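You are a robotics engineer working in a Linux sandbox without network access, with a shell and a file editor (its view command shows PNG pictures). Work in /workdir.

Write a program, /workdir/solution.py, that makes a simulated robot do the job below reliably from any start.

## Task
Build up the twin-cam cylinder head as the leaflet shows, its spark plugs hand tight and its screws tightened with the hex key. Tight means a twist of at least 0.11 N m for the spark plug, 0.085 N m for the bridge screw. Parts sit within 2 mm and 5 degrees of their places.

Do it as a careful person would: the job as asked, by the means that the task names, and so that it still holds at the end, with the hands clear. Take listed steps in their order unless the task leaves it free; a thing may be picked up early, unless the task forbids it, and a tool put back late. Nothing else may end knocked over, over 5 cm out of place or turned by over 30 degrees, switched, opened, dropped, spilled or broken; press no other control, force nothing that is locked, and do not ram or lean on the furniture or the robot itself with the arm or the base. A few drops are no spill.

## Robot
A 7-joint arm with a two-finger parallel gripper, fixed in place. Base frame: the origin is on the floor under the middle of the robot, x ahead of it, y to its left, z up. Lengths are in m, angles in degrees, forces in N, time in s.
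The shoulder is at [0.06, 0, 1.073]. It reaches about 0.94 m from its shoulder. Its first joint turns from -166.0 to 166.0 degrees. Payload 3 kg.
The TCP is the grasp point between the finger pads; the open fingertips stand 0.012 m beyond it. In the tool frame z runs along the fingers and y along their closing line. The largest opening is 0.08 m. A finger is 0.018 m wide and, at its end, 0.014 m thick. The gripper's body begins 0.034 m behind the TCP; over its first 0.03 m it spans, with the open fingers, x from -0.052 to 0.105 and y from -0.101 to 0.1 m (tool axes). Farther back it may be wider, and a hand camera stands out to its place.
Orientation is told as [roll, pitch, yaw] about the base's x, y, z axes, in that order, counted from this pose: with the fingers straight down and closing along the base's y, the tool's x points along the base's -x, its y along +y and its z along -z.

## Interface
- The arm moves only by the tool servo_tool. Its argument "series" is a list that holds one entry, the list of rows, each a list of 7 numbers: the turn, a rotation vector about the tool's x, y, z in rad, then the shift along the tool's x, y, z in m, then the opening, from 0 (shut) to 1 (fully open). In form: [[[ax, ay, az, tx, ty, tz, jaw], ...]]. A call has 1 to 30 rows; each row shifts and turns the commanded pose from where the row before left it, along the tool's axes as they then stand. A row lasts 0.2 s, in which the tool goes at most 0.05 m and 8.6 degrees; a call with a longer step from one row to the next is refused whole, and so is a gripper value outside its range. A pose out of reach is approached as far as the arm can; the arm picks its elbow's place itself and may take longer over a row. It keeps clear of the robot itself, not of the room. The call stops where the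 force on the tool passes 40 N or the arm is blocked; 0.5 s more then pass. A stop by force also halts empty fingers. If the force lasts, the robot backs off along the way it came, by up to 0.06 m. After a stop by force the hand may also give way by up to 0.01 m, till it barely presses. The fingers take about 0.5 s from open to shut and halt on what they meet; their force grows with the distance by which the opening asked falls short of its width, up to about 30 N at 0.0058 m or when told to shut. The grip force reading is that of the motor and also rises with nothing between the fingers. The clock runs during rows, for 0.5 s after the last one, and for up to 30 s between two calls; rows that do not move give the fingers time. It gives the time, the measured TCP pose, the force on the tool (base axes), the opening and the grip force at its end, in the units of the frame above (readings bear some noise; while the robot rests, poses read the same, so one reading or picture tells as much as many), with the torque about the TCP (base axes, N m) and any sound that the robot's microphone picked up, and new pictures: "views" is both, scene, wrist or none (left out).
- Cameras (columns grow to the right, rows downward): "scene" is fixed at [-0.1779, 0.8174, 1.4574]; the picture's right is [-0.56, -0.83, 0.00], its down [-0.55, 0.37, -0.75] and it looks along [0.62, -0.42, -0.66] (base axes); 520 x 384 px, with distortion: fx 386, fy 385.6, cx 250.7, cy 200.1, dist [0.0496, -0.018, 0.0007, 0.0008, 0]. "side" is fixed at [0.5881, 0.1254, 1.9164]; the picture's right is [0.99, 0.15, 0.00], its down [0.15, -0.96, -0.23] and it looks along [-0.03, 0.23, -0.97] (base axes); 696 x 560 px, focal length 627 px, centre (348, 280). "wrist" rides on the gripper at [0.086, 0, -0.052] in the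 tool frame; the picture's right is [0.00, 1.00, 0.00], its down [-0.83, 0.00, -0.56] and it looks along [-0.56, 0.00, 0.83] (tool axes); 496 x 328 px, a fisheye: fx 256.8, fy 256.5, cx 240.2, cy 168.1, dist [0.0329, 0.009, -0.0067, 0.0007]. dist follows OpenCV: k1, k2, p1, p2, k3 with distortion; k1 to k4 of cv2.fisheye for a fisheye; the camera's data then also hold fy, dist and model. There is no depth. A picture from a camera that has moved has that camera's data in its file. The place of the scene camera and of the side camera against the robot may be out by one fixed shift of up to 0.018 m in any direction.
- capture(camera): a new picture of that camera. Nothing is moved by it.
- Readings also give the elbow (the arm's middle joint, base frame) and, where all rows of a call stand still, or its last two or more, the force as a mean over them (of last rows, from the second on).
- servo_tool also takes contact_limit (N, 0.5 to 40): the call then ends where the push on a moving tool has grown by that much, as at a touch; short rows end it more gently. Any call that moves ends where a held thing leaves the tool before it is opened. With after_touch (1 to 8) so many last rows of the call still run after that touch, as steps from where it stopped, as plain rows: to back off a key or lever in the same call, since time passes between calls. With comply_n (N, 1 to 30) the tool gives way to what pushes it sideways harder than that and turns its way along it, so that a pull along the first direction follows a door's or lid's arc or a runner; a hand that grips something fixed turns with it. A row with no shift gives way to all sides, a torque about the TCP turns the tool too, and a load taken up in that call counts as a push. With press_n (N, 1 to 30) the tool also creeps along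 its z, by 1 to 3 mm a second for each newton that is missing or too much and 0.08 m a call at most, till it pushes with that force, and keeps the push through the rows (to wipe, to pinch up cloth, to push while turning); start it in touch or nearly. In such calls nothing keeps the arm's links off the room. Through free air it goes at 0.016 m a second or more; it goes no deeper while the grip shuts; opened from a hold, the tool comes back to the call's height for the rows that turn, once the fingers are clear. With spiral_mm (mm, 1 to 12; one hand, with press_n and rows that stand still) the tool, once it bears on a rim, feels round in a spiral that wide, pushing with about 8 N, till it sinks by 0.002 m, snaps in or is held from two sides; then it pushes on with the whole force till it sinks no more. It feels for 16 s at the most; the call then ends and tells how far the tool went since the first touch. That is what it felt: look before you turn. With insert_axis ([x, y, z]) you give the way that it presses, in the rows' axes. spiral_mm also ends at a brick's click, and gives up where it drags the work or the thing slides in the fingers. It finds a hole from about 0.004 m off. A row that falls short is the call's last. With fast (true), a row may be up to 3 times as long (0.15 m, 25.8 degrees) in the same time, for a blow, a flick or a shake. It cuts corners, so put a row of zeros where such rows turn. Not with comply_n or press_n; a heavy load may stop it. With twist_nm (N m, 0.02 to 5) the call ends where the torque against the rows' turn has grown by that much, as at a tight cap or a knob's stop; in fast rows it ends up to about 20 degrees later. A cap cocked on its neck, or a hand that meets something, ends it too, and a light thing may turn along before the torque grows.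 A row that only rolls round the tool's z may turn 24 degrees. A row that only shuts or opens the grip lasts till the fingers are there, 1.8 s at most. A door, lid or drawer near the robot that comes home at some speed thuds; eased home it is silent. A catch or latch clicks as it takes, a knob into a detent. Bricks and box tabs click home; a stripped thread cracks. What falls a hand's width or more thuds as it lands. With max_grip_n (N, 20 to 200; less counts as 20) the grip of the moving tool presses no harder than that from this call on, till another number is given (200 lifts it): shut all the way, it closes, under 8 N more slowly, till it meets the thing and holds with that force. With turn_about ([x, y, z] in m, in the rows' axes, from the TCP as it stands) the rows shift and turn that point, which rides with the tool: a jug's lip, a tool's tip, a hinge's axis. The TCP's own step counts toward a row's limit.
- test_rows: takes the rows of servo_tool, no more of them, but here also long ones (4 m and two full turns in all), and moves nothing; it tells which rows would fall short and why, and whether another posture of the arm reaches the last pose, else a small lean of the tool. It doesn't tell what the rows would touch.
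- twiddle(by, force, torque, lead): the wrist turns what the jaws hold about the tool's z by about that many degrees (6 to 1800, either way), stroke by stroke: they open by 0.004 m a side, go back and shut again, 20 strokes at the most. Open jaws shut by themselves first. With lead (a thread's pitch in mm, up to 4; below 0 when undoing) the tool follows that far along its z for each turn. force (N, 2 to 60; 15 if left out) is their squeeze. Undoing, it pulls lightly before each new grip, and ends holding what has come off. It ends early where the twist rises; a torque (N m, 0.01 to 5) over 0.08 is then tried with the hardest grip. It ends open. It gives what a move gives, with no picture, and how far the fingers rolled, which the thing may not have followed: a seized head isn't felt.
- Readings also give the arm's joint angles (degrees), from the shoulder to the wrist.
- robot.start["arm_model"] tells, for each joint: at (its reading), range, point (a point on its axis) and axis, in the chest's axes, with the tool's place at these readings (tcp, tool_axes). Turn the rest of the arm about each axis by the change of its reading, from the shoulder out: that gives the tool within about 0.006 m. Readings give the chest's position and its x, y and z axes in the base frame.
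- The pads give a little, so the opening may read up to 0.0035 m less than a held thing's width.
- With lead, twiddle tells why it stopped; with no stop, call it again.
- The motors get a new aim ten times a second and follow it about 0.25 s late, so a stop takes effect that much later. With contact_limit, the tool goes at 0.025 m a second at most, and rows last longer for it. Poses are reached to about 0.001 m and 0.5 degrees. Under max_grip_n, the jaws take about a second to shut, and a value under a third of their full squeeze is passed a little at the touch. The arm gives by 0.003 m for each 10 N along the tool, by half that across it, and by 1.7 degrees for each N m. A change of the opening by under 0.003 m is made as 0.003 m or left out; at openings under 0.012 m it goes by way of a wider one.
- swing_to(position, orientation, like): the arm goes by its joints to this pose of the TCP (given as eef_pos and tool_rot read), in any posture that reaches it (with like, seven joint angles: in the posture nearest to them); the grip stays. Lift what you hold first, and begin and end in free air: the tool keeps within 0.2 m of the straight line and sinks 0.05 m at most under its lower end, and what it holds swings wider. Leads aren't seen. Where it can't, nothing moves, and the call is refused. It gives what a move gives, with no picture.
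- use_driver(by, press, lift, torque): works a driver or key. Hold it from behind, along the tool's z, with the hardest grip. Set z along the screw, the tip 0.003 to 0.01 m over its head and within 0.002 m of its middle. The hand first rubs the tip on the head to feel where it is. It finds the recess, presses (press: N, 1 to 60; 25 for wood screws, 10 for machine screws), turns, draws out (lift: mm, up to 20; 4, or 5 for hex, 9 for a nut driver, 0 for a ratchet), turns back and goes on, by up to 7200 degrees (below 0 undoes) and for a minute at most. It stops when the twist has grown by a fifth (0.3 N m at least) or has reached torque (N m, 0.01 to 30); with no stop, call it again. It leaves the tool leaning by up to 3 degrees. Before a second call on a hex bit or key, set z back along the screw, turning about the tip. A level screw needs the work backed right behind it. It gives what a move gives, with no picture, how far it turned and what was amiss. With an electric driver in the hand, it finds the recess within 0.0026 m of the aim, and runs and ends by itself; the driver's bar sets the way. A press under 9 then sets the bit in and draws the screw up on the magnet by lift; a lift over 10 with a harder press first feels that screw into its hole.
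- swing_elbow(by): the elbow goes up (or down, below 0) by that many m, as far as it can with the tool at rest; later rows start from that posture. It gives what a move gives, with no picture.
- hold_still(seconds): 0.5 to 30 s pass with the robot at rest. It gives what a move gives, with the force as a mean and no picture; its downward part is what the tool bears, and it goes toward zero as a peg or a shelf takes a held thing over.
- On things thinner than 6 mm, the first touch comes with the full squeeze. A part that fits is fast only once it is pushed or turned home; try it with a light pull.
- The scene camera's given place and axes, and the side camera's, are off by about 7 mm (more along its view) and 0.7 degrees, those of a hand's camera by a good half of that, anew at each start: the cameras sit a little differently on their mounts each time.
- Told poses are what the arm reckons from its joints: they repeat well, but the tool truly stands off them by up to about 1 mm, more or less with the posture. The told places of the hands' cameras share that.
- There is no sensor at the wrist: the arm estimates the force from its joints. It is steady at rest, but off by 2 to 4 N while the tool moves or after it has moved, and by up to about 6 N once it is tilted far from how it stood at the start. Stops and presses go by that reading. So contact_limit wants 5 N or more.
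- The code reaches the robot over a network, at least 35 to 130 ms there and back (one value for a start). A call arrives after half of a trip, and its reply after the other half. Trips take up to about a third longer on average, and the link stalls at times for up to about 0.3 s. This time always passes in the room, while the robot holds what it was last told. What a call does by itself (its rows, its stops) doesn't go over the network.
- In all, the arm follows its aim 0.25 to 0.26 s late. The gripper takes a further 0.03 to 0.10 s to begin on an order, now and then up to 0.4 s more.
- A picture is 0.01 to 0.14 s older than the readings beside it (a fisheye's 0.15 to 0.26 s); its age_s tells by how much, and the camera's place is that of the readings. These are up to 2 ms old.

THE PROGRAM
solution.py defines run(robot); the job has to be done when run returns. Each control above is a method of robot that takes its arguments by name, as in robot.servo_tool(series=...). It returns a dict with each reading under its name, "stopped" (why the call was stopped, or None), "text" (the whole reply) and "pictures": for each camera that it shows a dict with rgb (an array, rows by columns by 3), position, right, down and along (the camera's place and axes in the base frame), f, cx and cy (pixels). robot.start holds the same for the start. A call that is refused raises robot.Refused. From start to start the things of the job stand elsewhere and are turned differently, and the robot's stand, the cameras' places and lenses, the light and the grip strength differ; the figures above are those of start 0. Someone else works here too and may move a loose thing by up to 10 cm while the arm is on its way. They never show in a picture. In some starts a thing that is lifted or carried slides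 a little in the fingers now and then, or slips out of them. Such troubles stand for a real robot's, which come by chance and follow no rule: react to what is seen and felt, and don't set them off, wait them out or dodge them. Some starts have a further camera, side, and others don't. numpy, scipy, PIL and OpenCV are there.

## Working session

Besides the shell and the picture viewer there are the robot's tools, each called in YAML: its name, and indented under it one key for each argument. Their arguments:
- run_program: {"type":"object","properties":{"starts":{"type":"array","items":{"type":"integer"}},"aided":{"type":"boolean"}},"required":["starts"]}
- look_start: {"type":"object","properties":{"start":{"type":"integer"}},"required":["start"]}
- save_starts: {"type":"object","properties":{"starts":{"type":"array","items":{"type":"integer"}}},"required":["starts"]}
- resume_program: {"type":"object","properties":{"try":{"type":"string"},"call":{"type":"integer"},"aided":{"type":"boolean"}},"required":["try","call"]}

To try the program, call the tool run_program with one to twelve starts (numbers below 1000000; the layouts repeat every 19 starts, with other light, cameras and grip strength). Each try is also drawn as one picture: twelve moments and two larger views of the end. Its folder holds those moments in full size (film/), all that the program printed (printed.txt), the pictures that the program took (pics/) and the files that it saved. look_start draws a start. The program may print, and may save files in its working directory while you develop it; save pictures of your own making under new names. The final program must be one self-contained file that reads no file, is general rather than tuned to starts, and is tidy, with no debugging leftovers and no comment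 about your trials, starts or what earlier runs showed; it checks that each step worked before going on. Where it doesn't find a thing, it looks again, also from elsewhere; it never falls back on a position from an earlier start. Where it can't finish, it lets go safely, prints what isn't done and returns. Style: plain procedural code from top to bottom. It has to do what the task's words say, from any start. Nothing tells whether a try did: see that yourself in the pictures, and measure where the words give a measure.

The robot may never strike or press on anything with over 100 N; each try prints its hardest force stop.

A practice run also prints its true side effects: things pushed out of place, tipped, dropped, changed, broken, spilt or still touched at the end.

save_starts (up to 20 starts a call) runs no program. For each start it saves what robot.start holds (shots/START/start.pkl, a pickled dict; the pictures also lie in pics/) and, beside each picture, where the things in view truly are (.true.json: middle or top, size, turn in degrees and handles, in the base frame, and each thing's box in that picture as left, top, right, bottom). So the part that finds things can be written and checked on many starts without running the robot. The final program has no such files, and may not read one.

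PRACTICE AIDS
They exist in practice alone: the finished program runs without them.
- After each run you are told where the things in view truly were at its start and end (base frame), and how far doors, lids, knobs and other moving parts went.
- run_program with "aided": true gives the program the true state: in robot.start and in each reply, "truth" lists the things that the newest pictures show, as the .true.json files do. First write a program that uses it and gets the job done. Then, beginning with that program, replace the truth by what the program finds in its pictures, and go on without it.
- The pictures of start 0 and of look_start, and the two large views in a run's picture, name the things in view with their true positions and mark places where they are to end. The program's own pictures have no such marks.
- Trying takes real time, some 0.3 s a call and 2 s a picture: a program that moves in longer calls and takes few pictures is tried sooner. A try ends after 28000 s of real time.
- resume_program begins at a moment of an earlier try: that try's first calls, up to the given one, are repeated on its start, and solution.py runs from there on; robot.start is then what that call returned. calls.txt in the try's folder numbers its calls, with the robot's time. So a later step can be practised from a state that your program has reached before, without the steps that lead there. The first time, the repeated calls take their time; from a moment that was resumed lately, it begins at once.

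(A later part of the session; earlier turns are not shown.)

```bash
mkdir -p /workdir/dev && cd /workdir/dev && cat > base.py <<'EOF'
import numpy as np
import cv2
from scipy.spatial.transform import Rotation as Rot

R0 = np.diag([-1.0, 1.0, -1.0])


def rot_of(rpy):
    return Rot.from_euler('xyz', rpy, degrees=True).as_matrix() @ R0


def rpy_of(R):
    return Rot.from_matrix(R @ R0).as_euler('xyz', degrees=True)


def unit(v):
    v = np.asarray(v, float)
    return v / np.linalg.norm(v)


def cam_axes(cam):
    return np.array([cam['right'], cam['down'], cam['along']], float).T


def project(cam, P):
    q = (np.asarray(P, float) - cam['position']) @ cam_axes(cam)
    x, y, z = q[..., 0], q[..., 1], q[..., 2]
    k = cam.get('dist')
    if cam.get('model') == 'fisheye':
        r = np.hypot(x, y) + 1e-12
        t = np.arctan2(r, z)
        s = t * (1 + k[0] * t**2 + k[1] * t**4 + k[2] * t**6 + k[3] * t**8) / r
        u, v = x * s, y * s
    else:
        u, v = x / z, y / z
        if k is not None:
            r2 = u * u + v * v
            s = 1 + k[0] * r2 + k[1] * r2**2 + k[4] * r2**3
            u, v = (u * s + 2 * k[2] * u * v + k[3] * (r2 + 2 * u * u),
                    v * s + k[2] * (r2 + 2 * v * v) + 2 * k[3] * u * v)
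    return np.stack([cam['cx'] + cam['f'] * u, cam['cy'] + cam.get('fy', cam['f']) * v], -1)


def rays(cam, px):
    px = np.asarray(px, float)
    u = (px[..., 0] - cam['cx']) / cam['f']
    v = (px[..., 1] - cam['cy']) / cam.get('fy', cam['f'])
    k = cam.get('dist')
    if cam.get('model') == 'fisheye':
        d = np.hypot(u, v) + 1e-12
        t = d.copy()
        for _ in range(8):
            t = d / (1 + k[0] * t**2 + k[1] * t**4 + k[2] * t**6 + k[3] * t**8)
        q = np.stack([u / d * np.sin(t), v / d * np.sin(t), np.cos(t)], -1)
    else:
        x, y = u, v
        if k is not None:
            for _ in range(8):
                r2 = x * x + y * y
                s = 1 + k[0] * r2 + k[1] * r2**2 + k[4] * r2**3
                x, y = ((u - 2 * k[2] * x * y - k[3] * (r2 + 2 * x * x)) / s,
                        (v - k[2] * (r2 + 2 * y * y) - 2 * k[3] * x * y) / s)
        q = np.stack([x, y, np.ones_like(x)], -1)
        q /= np.linalg.norm(q, axis=-1, keepdims=True)
    return q @ cam_axes(cam).T


def on_plane(cam, px, z):
    d = rays(cam, px)
    return cam['position'] + d * ((z - cam['position'][2]) / d[..., 2])[..., None]
EOF
python3 -c "
from base import *
import pickle
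s=pickle.load(open('../shots/2/start.pkl','rb'))
c=s['pictures']['side']
print(on_plane(c,[[1001-696,179],[1184-696,167],[1048-696,235]],0.74))
print(on_plane(c,[[1048-696,235]],0.80))
for z in [0.9,0.95,1.0]:
  print(z,on_plane(c,[[984-696,55],[1213-696,41]],z))
import json
for t in json.load(open('../shots/2/pics/000_side.true.json'))['things']: print(t['name'],t['centre'],t['yaw'])
print(on_plane(c,[[1225-696,228],[1177-696,298]],0.77))
"
```

```text
[[ 0.82197972 -0.07001542  0.74      ]
 [ 0.82885412 -0.48956901  0.74      ]
 [ 0.68626154 -0.17030359  0.74      ]]
[[ 0.67309807 -0.16916374  0.8       ]]
0.9 [[ 1.03070892 -0.05688211  0.9       ]
 [ 1.03721333 -0.52474624  0.9       ]]
0.95 [[ 1.00082806 -0.06143208  0.95      ]
 [ 1.00700838 -0.50598459  0.95      ]]
1.0 [[ 0.97094719 -0.06598205  1.        ]
 [ 0.97680344 -0.48722295  1.        ]]
large tappet [0.574, 0.169, 0.752] -38.0
large tappet [0.496, 0.015, 0.752] 67.0
large tappet [0.548, 0.299, 0.752] 24.0
large tappet [0.485, 0.118, 0.752] 28.0
small tappet [0.718, 0.321, 0.752] -123.0
small tappet [0.463, -0.135, 0.752] -45.0
small tappet [0.55, 0.041, 0.752] 28.0
small tappet [0.524, -0.124, 0.752] 35.0
inlet camshaft [0.677, 0.13, 0.776] -102.0
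exhaust camshaft [0.754, 0.108, 0.776] -102.0
bearing bridge [0.471, -0.232, 0.749] 63.0
bearing bridge [0.647, -0.388, 0.749] -73.0
spark plug [0.654, -0.633, 0.75] -103.0
spark plug [0.706, -0.297, 0.75] -107.0
bridge screw [0.601, -0.452, 0.744] 108.0
bridge screw [0.442, -0.559, 0.744] 105.0
[[ 0.67536241 -0.55868652  0.77      ]
 [ 0.52691246 -0.44039397  0.77      ]]
```

```bash
cd /workdir/dev && cat > motion0.py <<'EOF'

import pickle
S = {}
LOG = []

def note(r):
    S['r'] = r
    S['p'] = np.array(r['eef_pos'], float)
    S['R'] = rot_of(r['tool_rot'])
    return r

def rows_to(p0, Ra, p1, Rb, jaw, step=0.045, ang=8.0):
    rv = Rot.from_matrix(Ra.T @ Rb).as_rotvec()
    n = int(max(1, np.ceil(np.linalg.norm(p1 - p0) / step), np.ceil(np.degrees(np.linalg.norm(rv)) / ang)))
    rows = []
    for i in range(n):
        Ri = Ra @ Rot.from_rotvec(rv * i / n).as_matrix()
        rows.append([*map(float, rv / n), *map(float, Ri.T @ (p1 - p0) / n), float(jaw)])
    return rows

def move(robot, p, R, jaw, step=0.045, **kw):
    rows = rows_to(S['p'], S['R'], np.array(p, float), R, jaw, step)
    for i in range(0, len(rows), 30):
        r = note(robot.servo_tool(series=[rows[i:i + 30]], **kw))
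        if r['stopped']:
            break
    print('move', np.round(p, 4), np.round(rpy_of(R), 1), '->', r['eef_pos'], r['tool_rot'], r['stopped'], r['t'], r['wrist_force'], r['opening'], r['joint angles'])
    return r

def snap(robot, name, cam='wrist'):
    r = robot.capture(camera=cam)
    c = r['pictures'][cam]
    c = dict(c); c['tcp'] = S['p'].copy(); c['R'] = S['R'].copy()
    pickle.dump(c, open(name + '.pkl', 'wb'))
    return c

CAM_T = np.array([0.086, 0, -0.052]); CAM_A = unit([-0.5625, 0, 0.8268])
def look(robot, target, dist, rpy, jaw=1.0):
    R = rot_of(rpy)
    p = np.array(target) - R @ (CAM_T + dist * CAM_A)
    return move(robot, p, R, jaw)
EOF
cat > e1.py <<'EOF'

def run(robot):
    note(robot.start)
    r = move(robot, [0.55, -0.1, 1.05], rot_of([0, 0, 0]), 1.0)
    print(r['text'])
    # leaflet
    b = np.array([0.825, 0, 0.74]); up = np.array([0.178, 0, 0.21])
    look(robot, b + 0.5 * up + [0, -0.28, 0], 0.3, [0, -16, 0]); snap(robot, 'leaf_all')
    for j, f in enumerate([0.68, 0.25]):
        for i in range(5):
            look(robot, b + f * up + [0, -0.07 - 0.042 - 0.084 * i, 0], 0.15, [0, -16 if j == 0 else 0, 0]); snap(robot, f'leaf_{j}_{i}')
    move(robot, [0.65, -0.17, 1.05], rot_of([0, 0, 0]), 1.0)
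    h = [0.673, -0.169, 0.80]
    look(robot, h, 0.25, [0, 34, 0]); snap(robot, 'head_top')
    look(robot, h, 0.2, [0, 0, 0]); snap(robot, 'head_0')
    look(robot, h, 0.2, [0, 0, 90]); snap(robot, 'head_90')
    look(robot, h, 0.2, [0, 0, -90]); snap(robot, 'head_m90')
    look(robot, h, 0.22, [0, -30, 0]); snap(robot, 'head_low')
    move(robot, [0.55, -0.3, 1.05], rot_of([0, 0, 0]), 1.0)
    look(robot, [0.675, -0.558, 0.80], 0.22, [0, 0, 0]); snap(robot, 'key_0')
    look(robot, [0.675, -0.558, 0.80], 0.22, [0, -30, 0]); snap(robot, 'key_1')
    look(robot, [0.527, -0.44, 0.77], 0.2, [0, 0, 0]); snap(robot, 'block_0')
    look(robot, [0.527, -0.44, 0.77], 0.22, [0, 34, 0]); snap(robot, 'block_1')
    look(robot, [0.601, -0.452, 0.744], 0.17, [0, 20, 0]); snap(robot, 'screw')
    look(robot, [0.706, -0.297, 0.75], 0.2, [0, 20, 0]); snap(robot, 'plug')
    look(robot, [0.647, -0.388, 0.75], 0.17, [0, 0, 0]); snap(robot, 'bridge')
    move(robot, [0.6, 0.1, 1.05], rot_of([0, 0, 0]), 1.0)
    look(robot, [0.71, 0.12, 0.776], 0.22, [0, 20, 0]); snap(robot, 'cams')
    look(robot, [0.677, 0.13, 0.776], 0.2, [0, -20, 0]); snap(robot, 'cams1')
    look(robot, [0.52, 0.03, 0.75], 0.16, [0, 0, 0]); snap(robot, 'tappets')
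EOF
cat base.py motion0.py e1.py > ../solution.py
```

```text
(no output)
```

run_program:
  starts: [2]
  aided: true

```text
start 2: the program ran to its end; ended at 64 s after 56 calls; force stops 0; side effects: none; picture: runs/003_start2/film.png
truly, at the start (base frame, m): large tappet middle [0.574, 0.169, 0.752], turned -38.0 degrees; large tappet middle [0.496, 0.015, 0.752], turned 67.0 degrees; large tappet middle [0.548, 0.299, 0.752], turned 24.0 degrees; large tappet middle [0.485, 0.118, 0.752], turned 28.0 degrees; small tappet middle [0.718, 0.321, 0.752], turned -123.0 degrees; small tappet middle [0.463, -0.135, 0.752], turned -45.0 degrees; small tappet middle [0.55, 0.041, 0.752], turned 28.0 degrees; small tappet middle [0.524, -0.124, 0.752], turned 35.0 degrees; inlet camshaft middle [0.677, 0.13, 0.776], turned -102.0 degrees; exhaust camshaft middle [0.754, 0.108, 0.776], turned -102.0 degrees; bearing bridge middle [0.471, -0.232, 0.749], turned 63.0 degrees; bearing bridge middle [0.647, -0.388, 0.749], turned -73.0 degrees; spark plug middle [0.654, -0.633, 0.75], turned -103.0 degrees; spark plug middle [0.706, -0.297, 0.75], turned -107.0 degrees; bridge screw middle [0.601, -0.452, 0.744], turned 108.0 degrees; bridge screw middle [0.442, -0.559, 0.744], turned 105.0 degrees
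truly, at the end (base frame, m): large tappet middle [0.574, 0.169, 0.752], turned -38.0 degrees; large tappet middle [0.496, 0.015, 0.752], turned 67.0 degrees; large tappet middle [0.548, 0.299, 0.752], turned 24.0 degrees; large tappet middle [0.485, 0.118, 0.752], turned 28.0 degrees; small tappet middle [0.718, 0.321, 0.752], turned -123.0 degrees; small tappet middle [0.463, -0.135, 0.752], turned -45.0 degrees; small tappet middle [0.55, 0.041, 0.752], turned 28.0 degrees; small tappet middle [0.524, -0.124, 0.752], turned 35.0 degrees; inlet camshaft middle [0.677, 0.13, 0.776], turned -102.0 degrees; exhaust camshaft middle [0.754, 0.108, 0.776], turned -102.0 degrees; bearing bridge middle [0.471, -0.232, 0.749], turned 63.0 degrees; bearing bridge middle [0.647, -0.388, 0.749], turned -73.0 degrees; spark plug middle [0.654, -0.633, 0.75], turned -103.0 degrees; spark plug middle [0.706, -0.297, 0.75], turned -107.0 degrees; bridge screw middle [0.601, -0.452, 0.744], turned 108.0 degrees; bridge screw middle [0.442, -0.559, 0.744], turned 105.0 degrees
 0. 90.] -> [0.6719, -0.1952, 0.9134] [0.1, 0.1, 90.0] None 29.9 [-0.5, 1.0, -0.5] 0.0801 [-28.6, 27.1, 11.9, 105.7, -7.5, 47.9, -102.9]
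move [ 0.673  -0.1425  0.9134] [  0.   0. -90.] -> [0.674, -0.1424, 0.9135] [0.1, 0.3, -90.4] None 35.2 [0.8, 1.6, -0.2] 0.0801 [2.0, 25.7, -16.3, 108.7, 10.0, 46.9, 70.8]
move [ 0.5754 -0.169   0.8936] [  0. -30.   0.] -> [0.5751, -0.169, 0.8938] [-0.2, -30.1, 0.5] None 38.3 [-0.2, 2.9, -1.0] 0.0801 [-64.2, 18.1, 45.8, 145.5, 13.0, -6.6, -36.7]
move [ 0.55 -0.3   1.05] [0. 0. 0.] -> [0.5502, -0.3001, 1.0499] [0.1, 0.1, -0.4] None 40.8 [-0.9, 1.9, 0.9] 0.0801 [-65.6, 7.0, 35.3, 114.4, -4.6, 60.0, -27.8]
move [ 0.6373 -0.558   0.9299] [0. 0. 0.] -> [0.6383, -0.5577, 0.9311] [-0.2, 0.0, 0.0] None 43.0 [-0.1, 1.2, -0.2] 0.0801 [-51.3, 67.7, 22.0, 33.6, -20.7, 80.8, -39.2]
move [ 0.5774 -0.558   0.8936] [  0. -30.   0.] -> [0.5774, -0.5584, 0.8934] [-0.2, -30.0, 0.3] None 44.8 [1.6, 1.7, -1.8] 0.0801 [-83.3, 51.2, 40.9, 90.5, -10.4, 29.8, -51.4]
move [ 0.5005 -0.44    0.8834] [0. 0. 0.] -> [0.4999, -0.4408, 0.884] [0.4, -0.1, -0.2] None 47.2 [0.6, 1.8, -1.4] 0.0801 [-73.5, 30.5, 30.2, 110.2, -20.7, 45.0, -31.6]
move [ 0.5683 -0.44    0.8988] [ 0. 34.  0.] -> [0.5677, -0.4391, 0.8997] [0.1, 34.1, 0.3] None 49.0 [-0.4, -0.9, -0.6] 0.0801 [-46.0, 54.7, 19.1, 60.6, -32.3, 97.7, -26.1]
move [ 0.6222 -0.452   0.8305] [ 0. 20.  0.] -> [0.6234, -0.4515, 0.8293] [-0.3, 20.4, -0.1] None 50.1 [-0.4, 1.5, 0.3] 0.0801 [-46.5, 63.0, 20.3, 55.6, -29.8, 82.5, -25.1]
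move [ 0.7199 -0.297   0.8656] [ 0. 20.  0.] -> [0.7185, -0.2979, 0.8668] [0.1, 19.7, 0.0] None 51.8 [-0.9, -1.3, 0.5] 0.0801 [-34.2, 63.6, 24.8, 49.7, -28.2, 89.8, -13.6]
move [ 0.6374 -0.388   0.8386] [0. 0. 0.] -> [0.6376, -0.388, 0.839] [0.0, -0.2, 0.2] None 53.3 [0.3, 1.6, 1.9] 0.0801 [-58.6, 47.1, 30.0, 90.5, -28.4, 50.0, -18.2]
move [0.6  0.1  1.05] [0. 0. 0.] -> [0.6023, 0.0991, 1.0482] [-0.1, 0.2, 0.0] None 57.2 [0.0, -0.1, 0.5] 0.0801 [-44.6, 3.5, 55.7, 119.5, -3.4, 58.7, 12.8]
move [0.719 0.12  0.911] [ 0. 20.  0.] -> [0.7192, 0.1208, 0.9127] [0.3, 19.9, -0.1] None 59.6 [-0.3, 0.5, -1.2] 0.0801 [-17.7, 51.7, 41.0, 73.1, -25.3, 85.4, 23.3]
move [0.6133 0.13   0.8735] [  0. -20.   0.] -> [0.613, 0.1294, 0.8726] [-0.5, -19.8, 0.1] None 62.0 [0.2, -0.4, 0.5] 0.0801 [-24.4, 22.4, 33.1, 131.4, -57.1, 16.8, 58.0]
move [0.516  0.03   0.8303] [0. 0. 0.] -> [0.5165, 0.0303, 0.8297] [0.5, -0.3, -0.1] None 63.5 [0.0, 0.1, -0.1] 0.0801 [-48.8, 20.2, 47.2, 143.8, -34.0, 25.8, 27.9]
```

```bash
cd /workdir && ls runs/003_start2 runs/003_start2/* | head -80; head -30 runs/003_start2/printed.txt; head -20 runs/003_start2/calls.txt
```

```text
runs/003_start2/block_0.pkl
runs/003_start2/block_1.pkl
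runs/003_start2/bridge.pkl
runs/003_start2/calls.txt
runs/003_start2/cams.pkl
runs/003_start2/cams1.pkl
runs/003_start2/film.png
runs/003_start2/head_0.pkl
runs/003_start2/head_90.pkl
runs/003_start2/head_low.pkl
runs/003_start2/head_m90.pkl
runs/003_start2/head_top.pkl
runs/003_start2/key_0.pkl
runs/003_start2/key_1.pkl
runs/003_start2/leaf_0_0.pkl
runs/003_start2/leaf_0_1.pkl
runs/003_start2/leaf_0_2.pkl
runs/003_start2/leaf_0_3.pkl
runs/003_start2/leaf_0_4.pkl
runs/003_start2/leaf_1_0.pkl
runs/003_start2/leaf_1_1.pkl
runs/003_start2/leaf_1_2.pkl
runs/003_start2/leaf_1_3.pkl
runs/003_start2/leaf_1_4.pkl
runs/003_start2/leaf_all.pkl
runs/003_start2/plug.pkl
runs/003_start2/printed.txt
runs/003_start2/screw.pkl
runs/003_start2/solution.py
runs/003_start2/tappets.pkl

runs/003_start2:
block_0.pkl
block_1.pkl
bridge.pkl
calls.txt
cams.pkl
cams1.pkl
film
film.png
head_0.pkl
head_90.pkl
head_low.pkl
head_m90.pkl
head_top.pkl
key_0.pkl
key_1.pkl
leaf_0_0.pkl
leaf_0_1.pkl
leaf_0_2.pkl
leaf_0_3.pkl
leaf_0_4.pkl
leaf_1_0.pkl
leaf_1_1.pkl
leaf_1_2.pkl
leaf_1_3.pkl
leaf_1_4.pkl
leaf_all.pkl
pics
plug.pkl
printed.txt
screw.pkl
solution.py
tappets.pkl

runs/003_start2/film:
00_0s.png
01_6s.png
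02_11s.png
03_17s.png
04_22s.png
05_30s.png
06_35s.png
07_41s.png
08_47s.png
09_53s.png
10_60s.png
11_64s.png

runs/003_start2/pics:
move [ 0.55 -0.1   1.05] [0. 0. 0.] -> [0.5503, -0.0986, 1.0496] [0.0, 0.0, 0.0] None 3.1 [-1.9, 1.4, 1.3] 0.0801 [14.3, -7.4, -25.0, 129.7, -3.7, 57.1, -8.6]
t: 3.1
eef_pos: [0.5503, -0.0986, 1.0496]
tool_rot: [0.0, 0.0, 0.0]
wrist_force: [-1.9, 1.4, 1.3]
torque: [-0.19, -0.1, -0.24]
opening: 0.0801
gripper_force: 0.0
joint angles: [14.3, -7.4, -25.0, 129.7, -3.7, 57.1, -8.6]
elbow: [0.101, -0.026, 1.3961]
joints allow a turn about the tool's z of: [130.0, -200.0]
chest position: [0.0, 0.0, 1.073]
chest axes: [[1.0, 0.0, 0.0], [0.0, 1.0, 0.0], [0.0, 0.0, 1.0]]
move [ 0.7804 -0.28    1.0106] [  0. -16.   0.] -> [0.781, -0.2798, 1.0113] [-0.2, -15.9, 0.2] None 5.9 [1.1, -0.4, -0.6] 0.0801 [-4.5, 38.8, -24.2, 78.3, 26.2, 52.9, -35.8]
move [ 0.9278 -0.112   0.9525] [  0. -16.   0.] -> [0.9058, -0.1371, 0.9603] [-0.1, -16.1, 0.0] None 8.9 [3.1, 2.4, 0.4] 0.0801 [-5.7, 74.0, -18.8, 21.3, 21.6, 70.1, -13.1]
move [ 0.9278 -0.196   0.9525] [  0. -16.   0.] -> [0.9063, -0.1408, 0.9603] [-0.1, -16.2, 0.0] None 10.0 [2.7, 3.0, -0.1] 0.0801 [-5.3, 72.0, -18.4, 25.0, 21.4, 68.4, -13.9]
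move [ 0.9278 -0.28    0.9525] [  0. -16.   0.] -> [0.9057, -0.1446, 0.96] [-0.1, -16.2, 0.0] None 11.2 [3.0, 3.5, -1.4] 0.0801 [-5.9, 70.5, -15.5, 27.6, 18.5, 67.1, -14.0]
move [ 0.9278 -0.364   0.9525] [  0. -16.   0.] -> [0.9048, -0.15, 0.9599] [-0.1, -16.2, 0.0] None 12.4 [1.7, 2.0, -1.2] 0.0801 [-6.7, 71.6, -15.0, 25.4, 18.2, 68.0, -14.1]
move [ 0.9278 -0.448   0.9525] [  0. -16.   0.] -> [0.904, -0.1543, 0.959] [0.3, -16.4, -0.2] None 13.5 [0.7, 2.0, -0.5] 0.0801 [-8.0, 72.8, -12.7, 23.1, 16.4, 68.8, -13.8]
move [ 0.8711 -0.112   0.8645] [0. 0. 0.] -> [0.8879, -0.1345, 0.9169] [0.1, -9.5, 0.0] None 14.6 [0.3, 1.5, 2.4] 0.0801 [-7.2, 71.9, -8.3, 28.5, 10.0, 70.6, -11.7]
move [ 0.8711 -0.196   0.8645] [0. 0. 0.] -> [0.8834, -0.1421, 0.9114] [0.0, -8.4, 0.0] None 15.6 [1.1, 0.1, -0.3] 0.0801 [-8.0, 72.5, -7.3, 27.8, 8.7, 71.6, -11.8]
move [ 0.8711 -0.28    0.8645] [0. 0. 0.] -> [0.8822, -0.1453, 0.9094] [0.0, -8.3, -0.1] None 16.6 [1.1, 0.3, 1.1] 0.0801 [-8.1, 72.0, -7.4, 28.9, 8.9, 71.2, -12.1]
move [ 0.8711 -0.364   0.8645] [0. 0. 0.] -> [0.8808, -0.1507, 0.908] [0.0, -8.1, -0.1] None 17.5 [0.5, 1.3, 0.9] 0.0801 [-8.7, 73.6, -7.6, 26.1, 9.2, 72.6, -12.4]
move [ 0.8711 -0.448   0.8645] [0. 0. 0.] -> [0.8793, -0.1544, 0.9079] [0.0, -8.1, -0.1] None 18.7 [-0.2, 1.9, 0.0] 0.0801 [-9.5, 76.3, -7.1, 21.1, 8.7, 74.8, -12.3]
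move [ 0.65 -0.17  1.05] [0. 0. 0.] -> [0.6516, -0.1685, 1.0504] [0.1, 0.1, 0.1] None 22.2 [-1.0, 2.6, -0.4] 0.0801 [-13.4, 12.6, -2.7, 105.2, 0.7, 62.4, -16.5]
move [ 0.7142 -0.169   0.9588] [ 0. 34.  0.] -> [0.7129, -0.1694, 0.9623] [-0.2, 33.0, -0.4] None 24.0 [-1.5, -1.2, 2.8] 0.0801 [-10.9, 62.7, -3.6, 34.0, -4.5, 115.5, -13.8]
move [ 0.6465 -0.169   0.9134] [0. 0. 0.] -> [0.6456, -0.1696, 0.9127] [0.0, 0.2, 0.1] None 26.0 [2.1, 0.6, -0.2] 0.0801 [-14.6, 21.8, -1.6, 113.6, 0.8, 44.7, -16.8]
move [ 0.673  -0.1955  0.9134] [ 0.  0. 90.] -> [0.6719, -0.1952, 0.9134] [0.1, 0.1, 90.0] None 29.9 [-0.5, 1.0, -0.5] 0.0801 [-28.6, 27.1, 11.9, 105.7, -7.5, 47.9, -102.9]
move [ 0.673  -0.1425  0.9134] [  0.   0. -90.] -> [0.674, -0.1424, 0.9135] [0.1, 0.3, -90.4] None 35.2 [0.8, 1.6, -0.2] 0.0801 [2.0, 25.7, -16.3, 108.7, 10.0, 46.9, 70.8]
move [ 0.5754 -0.169   0.8936] [  0. -30.   0.] -> [0.5751, -0.169, 0.8938] [-0.2, -30.1, 0.5] None 38.3 [-0.2, 2.9, -1.0] 0.0801 [-64.2, 18.1, 45.8, 145.5, 13.0, -6.6, -36.7]
1 3.1 s servo_tool
2 5.9 s servo_tool
3 6.0 s capture
4 8.9 s servo_tool
5 9.1 s capture
6 10.0 s servo_tool
7 10.1 s capture
8 11.2 s servo_tool
9 11.3 s capture
10 12.4 s servo_tool
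11 12.5 s capture
12 13.5 s servo_tool
13 13.6 s capture
14 14.6 s servo_tool
15 14.7 s capture
16 15.6 s servo_tool
17 15.7 s capture
18 16.6 s servo_tool
19 16.7 s capture
20 17.5 s servo_tool
```

View /workdir/runs/003_start2/film.png

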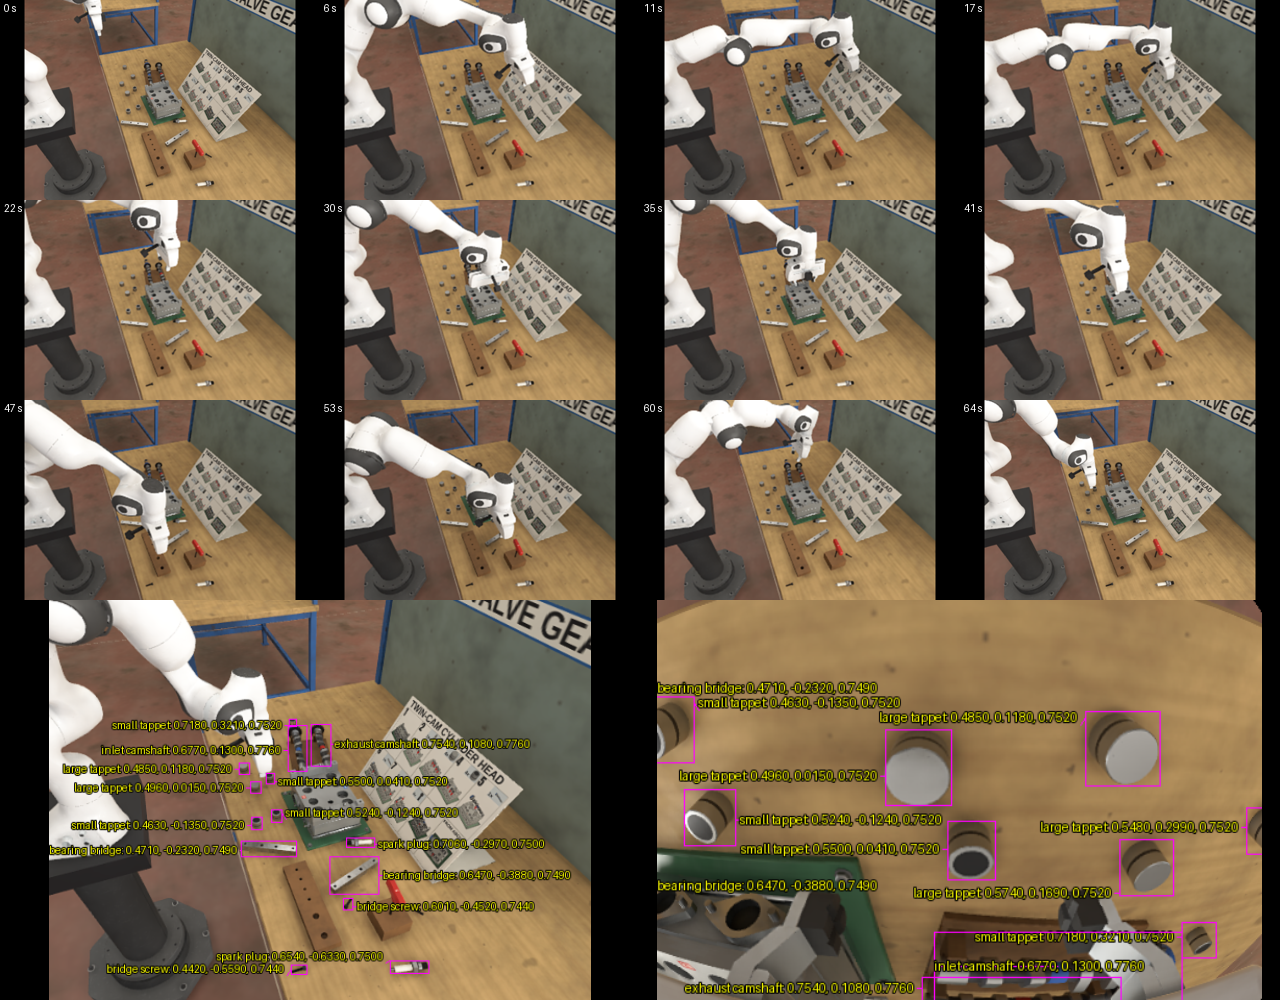

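```bash
cd /workdir/dev && cat > mont.py <<'EOF'
import sys, pickle, numpy as np, cv2
# usage: mont.py out scale cols files...
out, sc, cols = sys.argv[1], float(sys.argv[2]), int(sys.argv[3])
ims = []
for f in sys.argv[4:]:
    if f.endswith('.pkl'):
        c = pickle.load(open(f, 'rb'))
        im = c['rgb'][:, :, ::-1]
        if c.get('model') == 'fisheye':
            im = im[::-1, ::-1]
    else:
        im = cv2.imread(f)
    im = cv2.resize(np.ascontiguousarray(im), None, fx=sc, fy=sc, interpolation=cv2.INTER_CUBIC)
    cv2.putText(im, f.split('/')[-1][:-4], (4, 14), cv2.FONT_HERSHEY_SIMPLEX, 0.5, (0, 255, 255), 1)
    ims.append(im)
H = max(i.shape[0] for i in ims); W = max(i.shape[1] for i in ims)
rows = (len(ims) + cols - 1) // cols
o = np.zeros((H * rows, W * cols, 3), np.uint8)
for k, i in enumerate(ims):
    o[(k // cols) * H:(k // cols) * H + i.shape[0], (k % cols) * W:(k % cols) * W + i.shape[1]] = i
cv2.imwrite(out, o)
EOF
R=../runs/003_start2; python3 mont.py /tmp/a.png 2 2 $R/leaf_all.pkl $R/leaf_0_0.pkl $R/leaf_1_0.pkl $R/leaf_1_4.pkl;  python3 mont.py /tmp/b.png 2 2 $R/head_top.pkl $R/head_0.pkl $R/head_90.pkl $R/head_low.pkl
```

```text
(no output)
```

View /tmp/a.png

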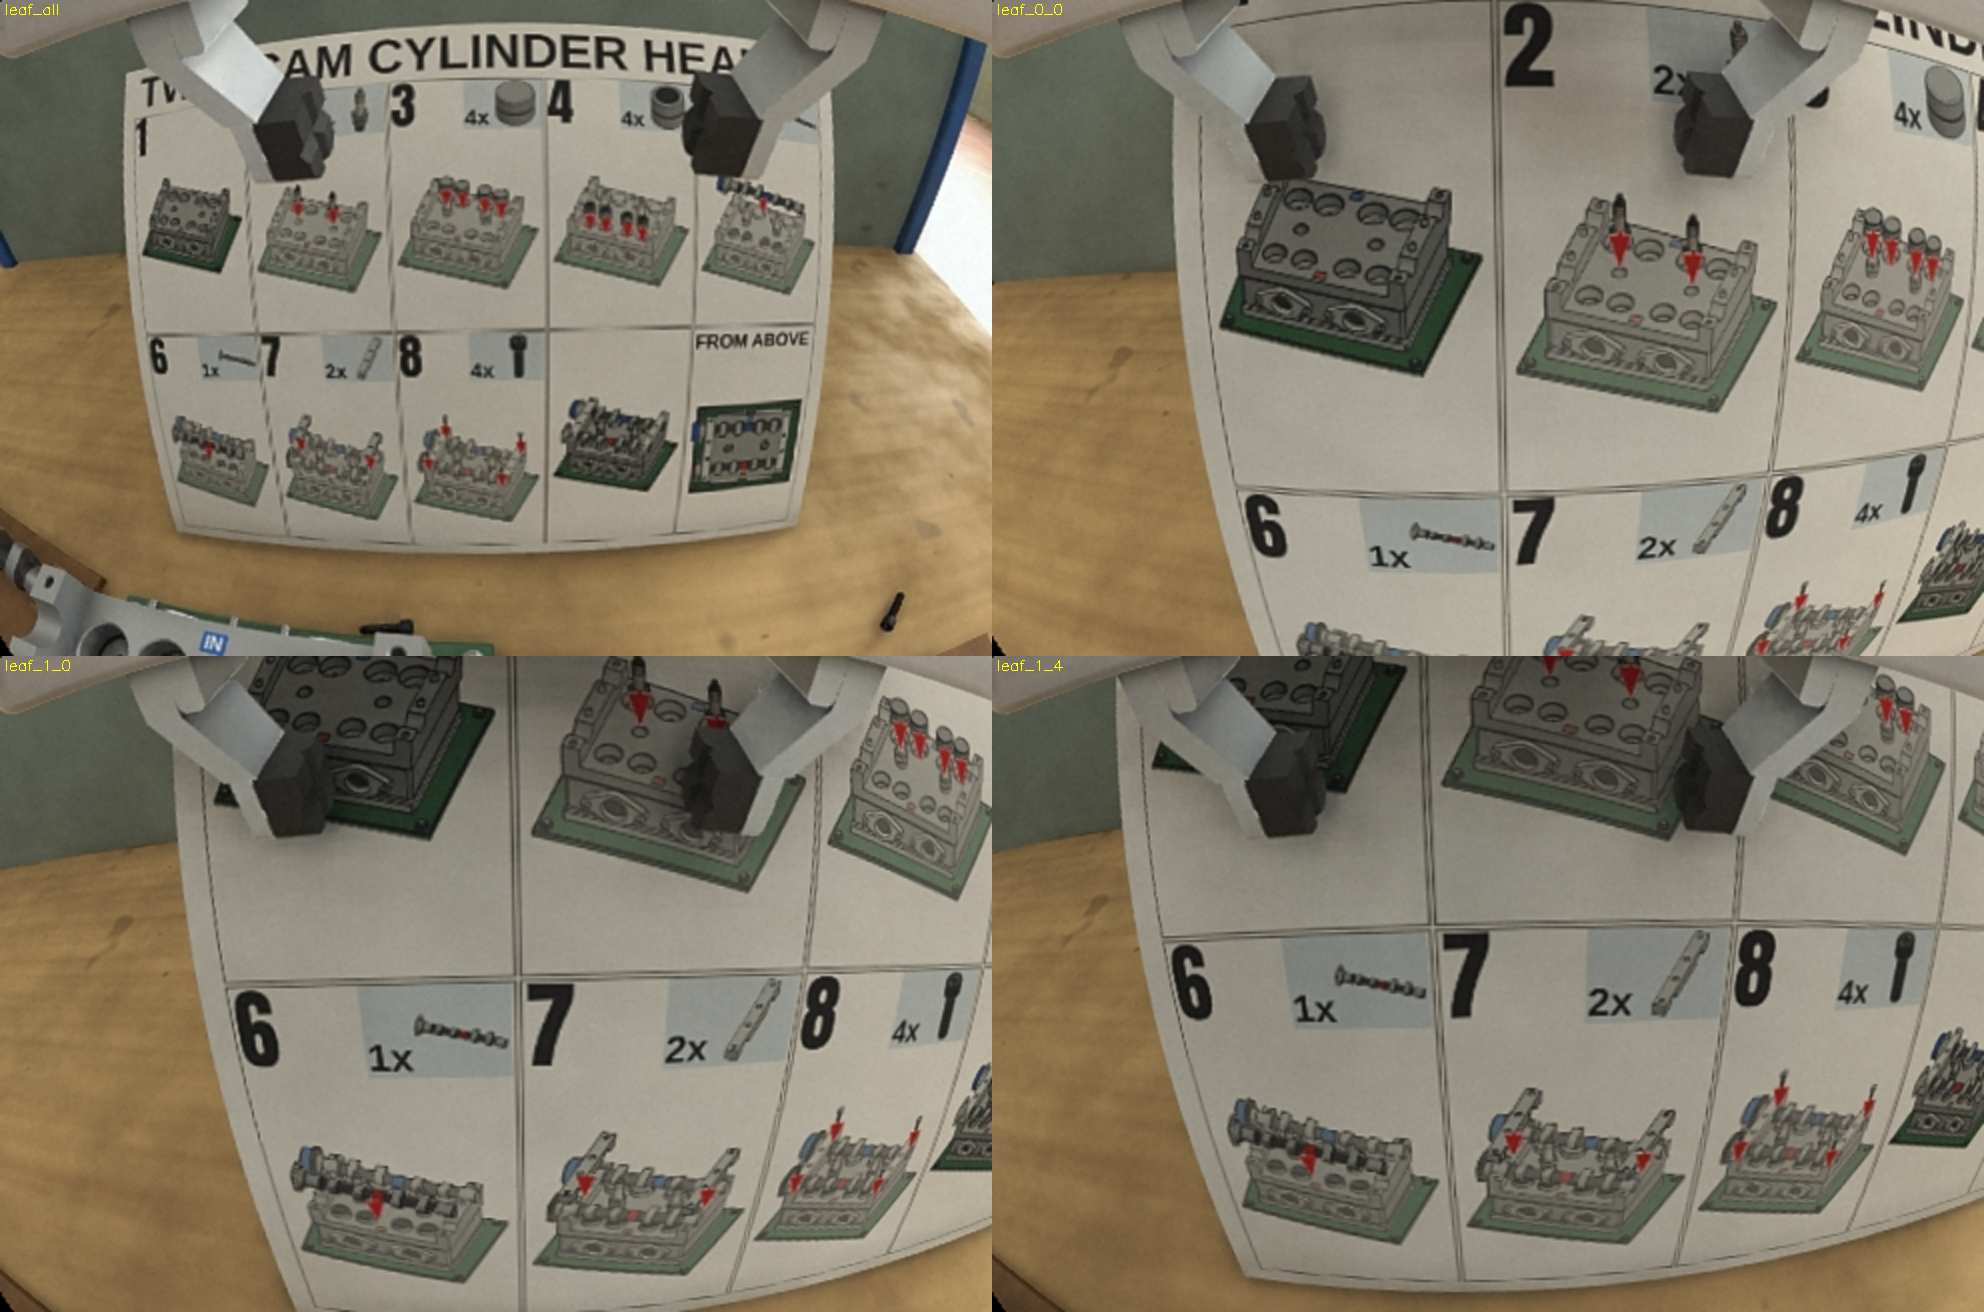

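View /tmp/b.png

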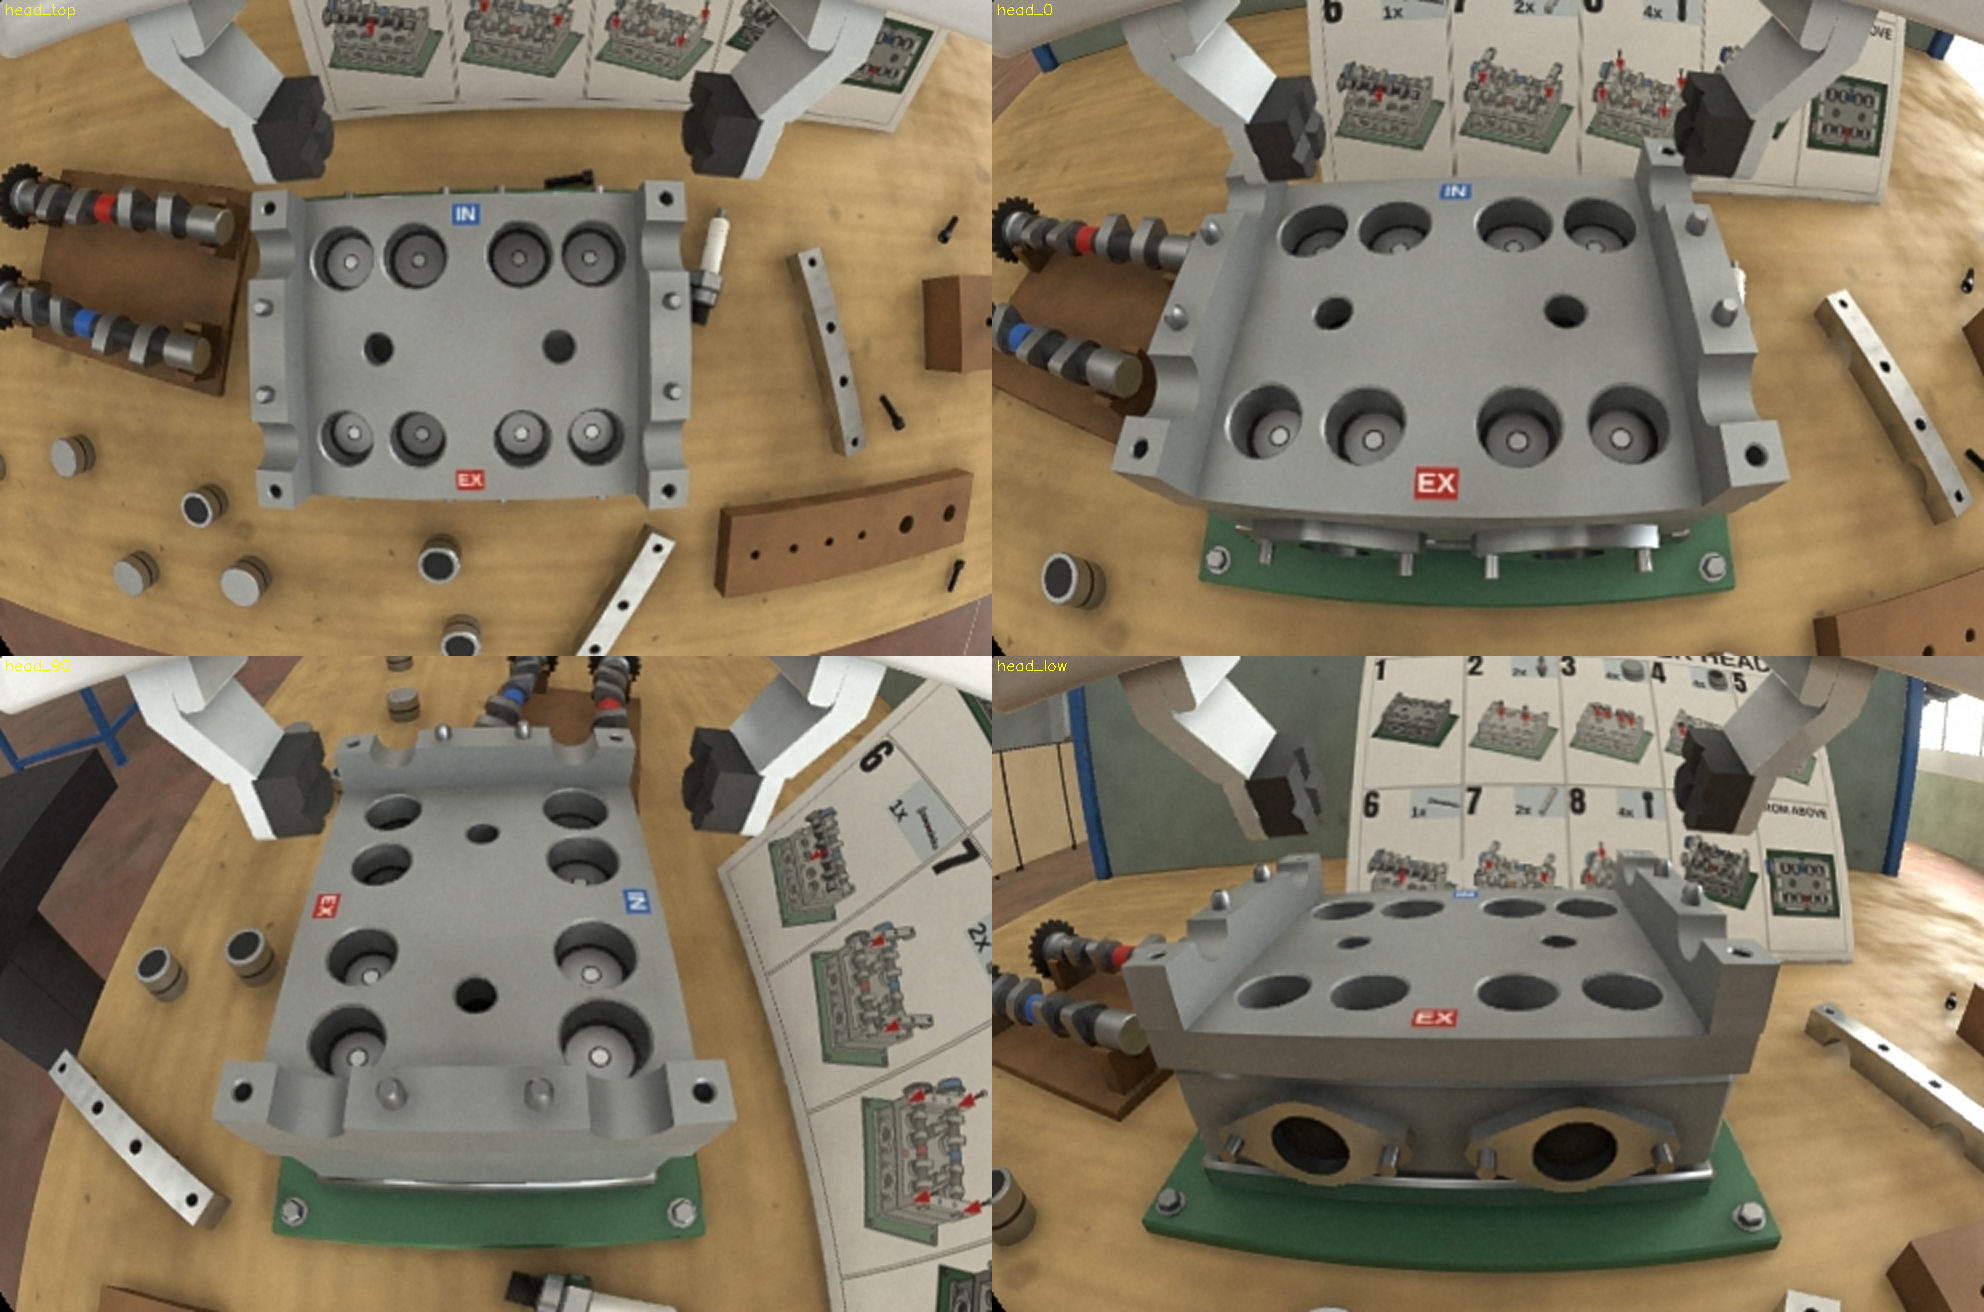

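```bash
cd /workdir/dev && R=../runs/003_start2; python3 mont.py /tmp/a.png 2 2 $R/key_0.pkl $R/key_1.pkl $R/block_0.pkl $R/screw.pkl;  python3 mont.py /tmp/b.png 2 2 $R/plug.pkl $R/bridge.pkl $R/cams.pkl $R/cams1.pkl
```

```text
(no output)
```

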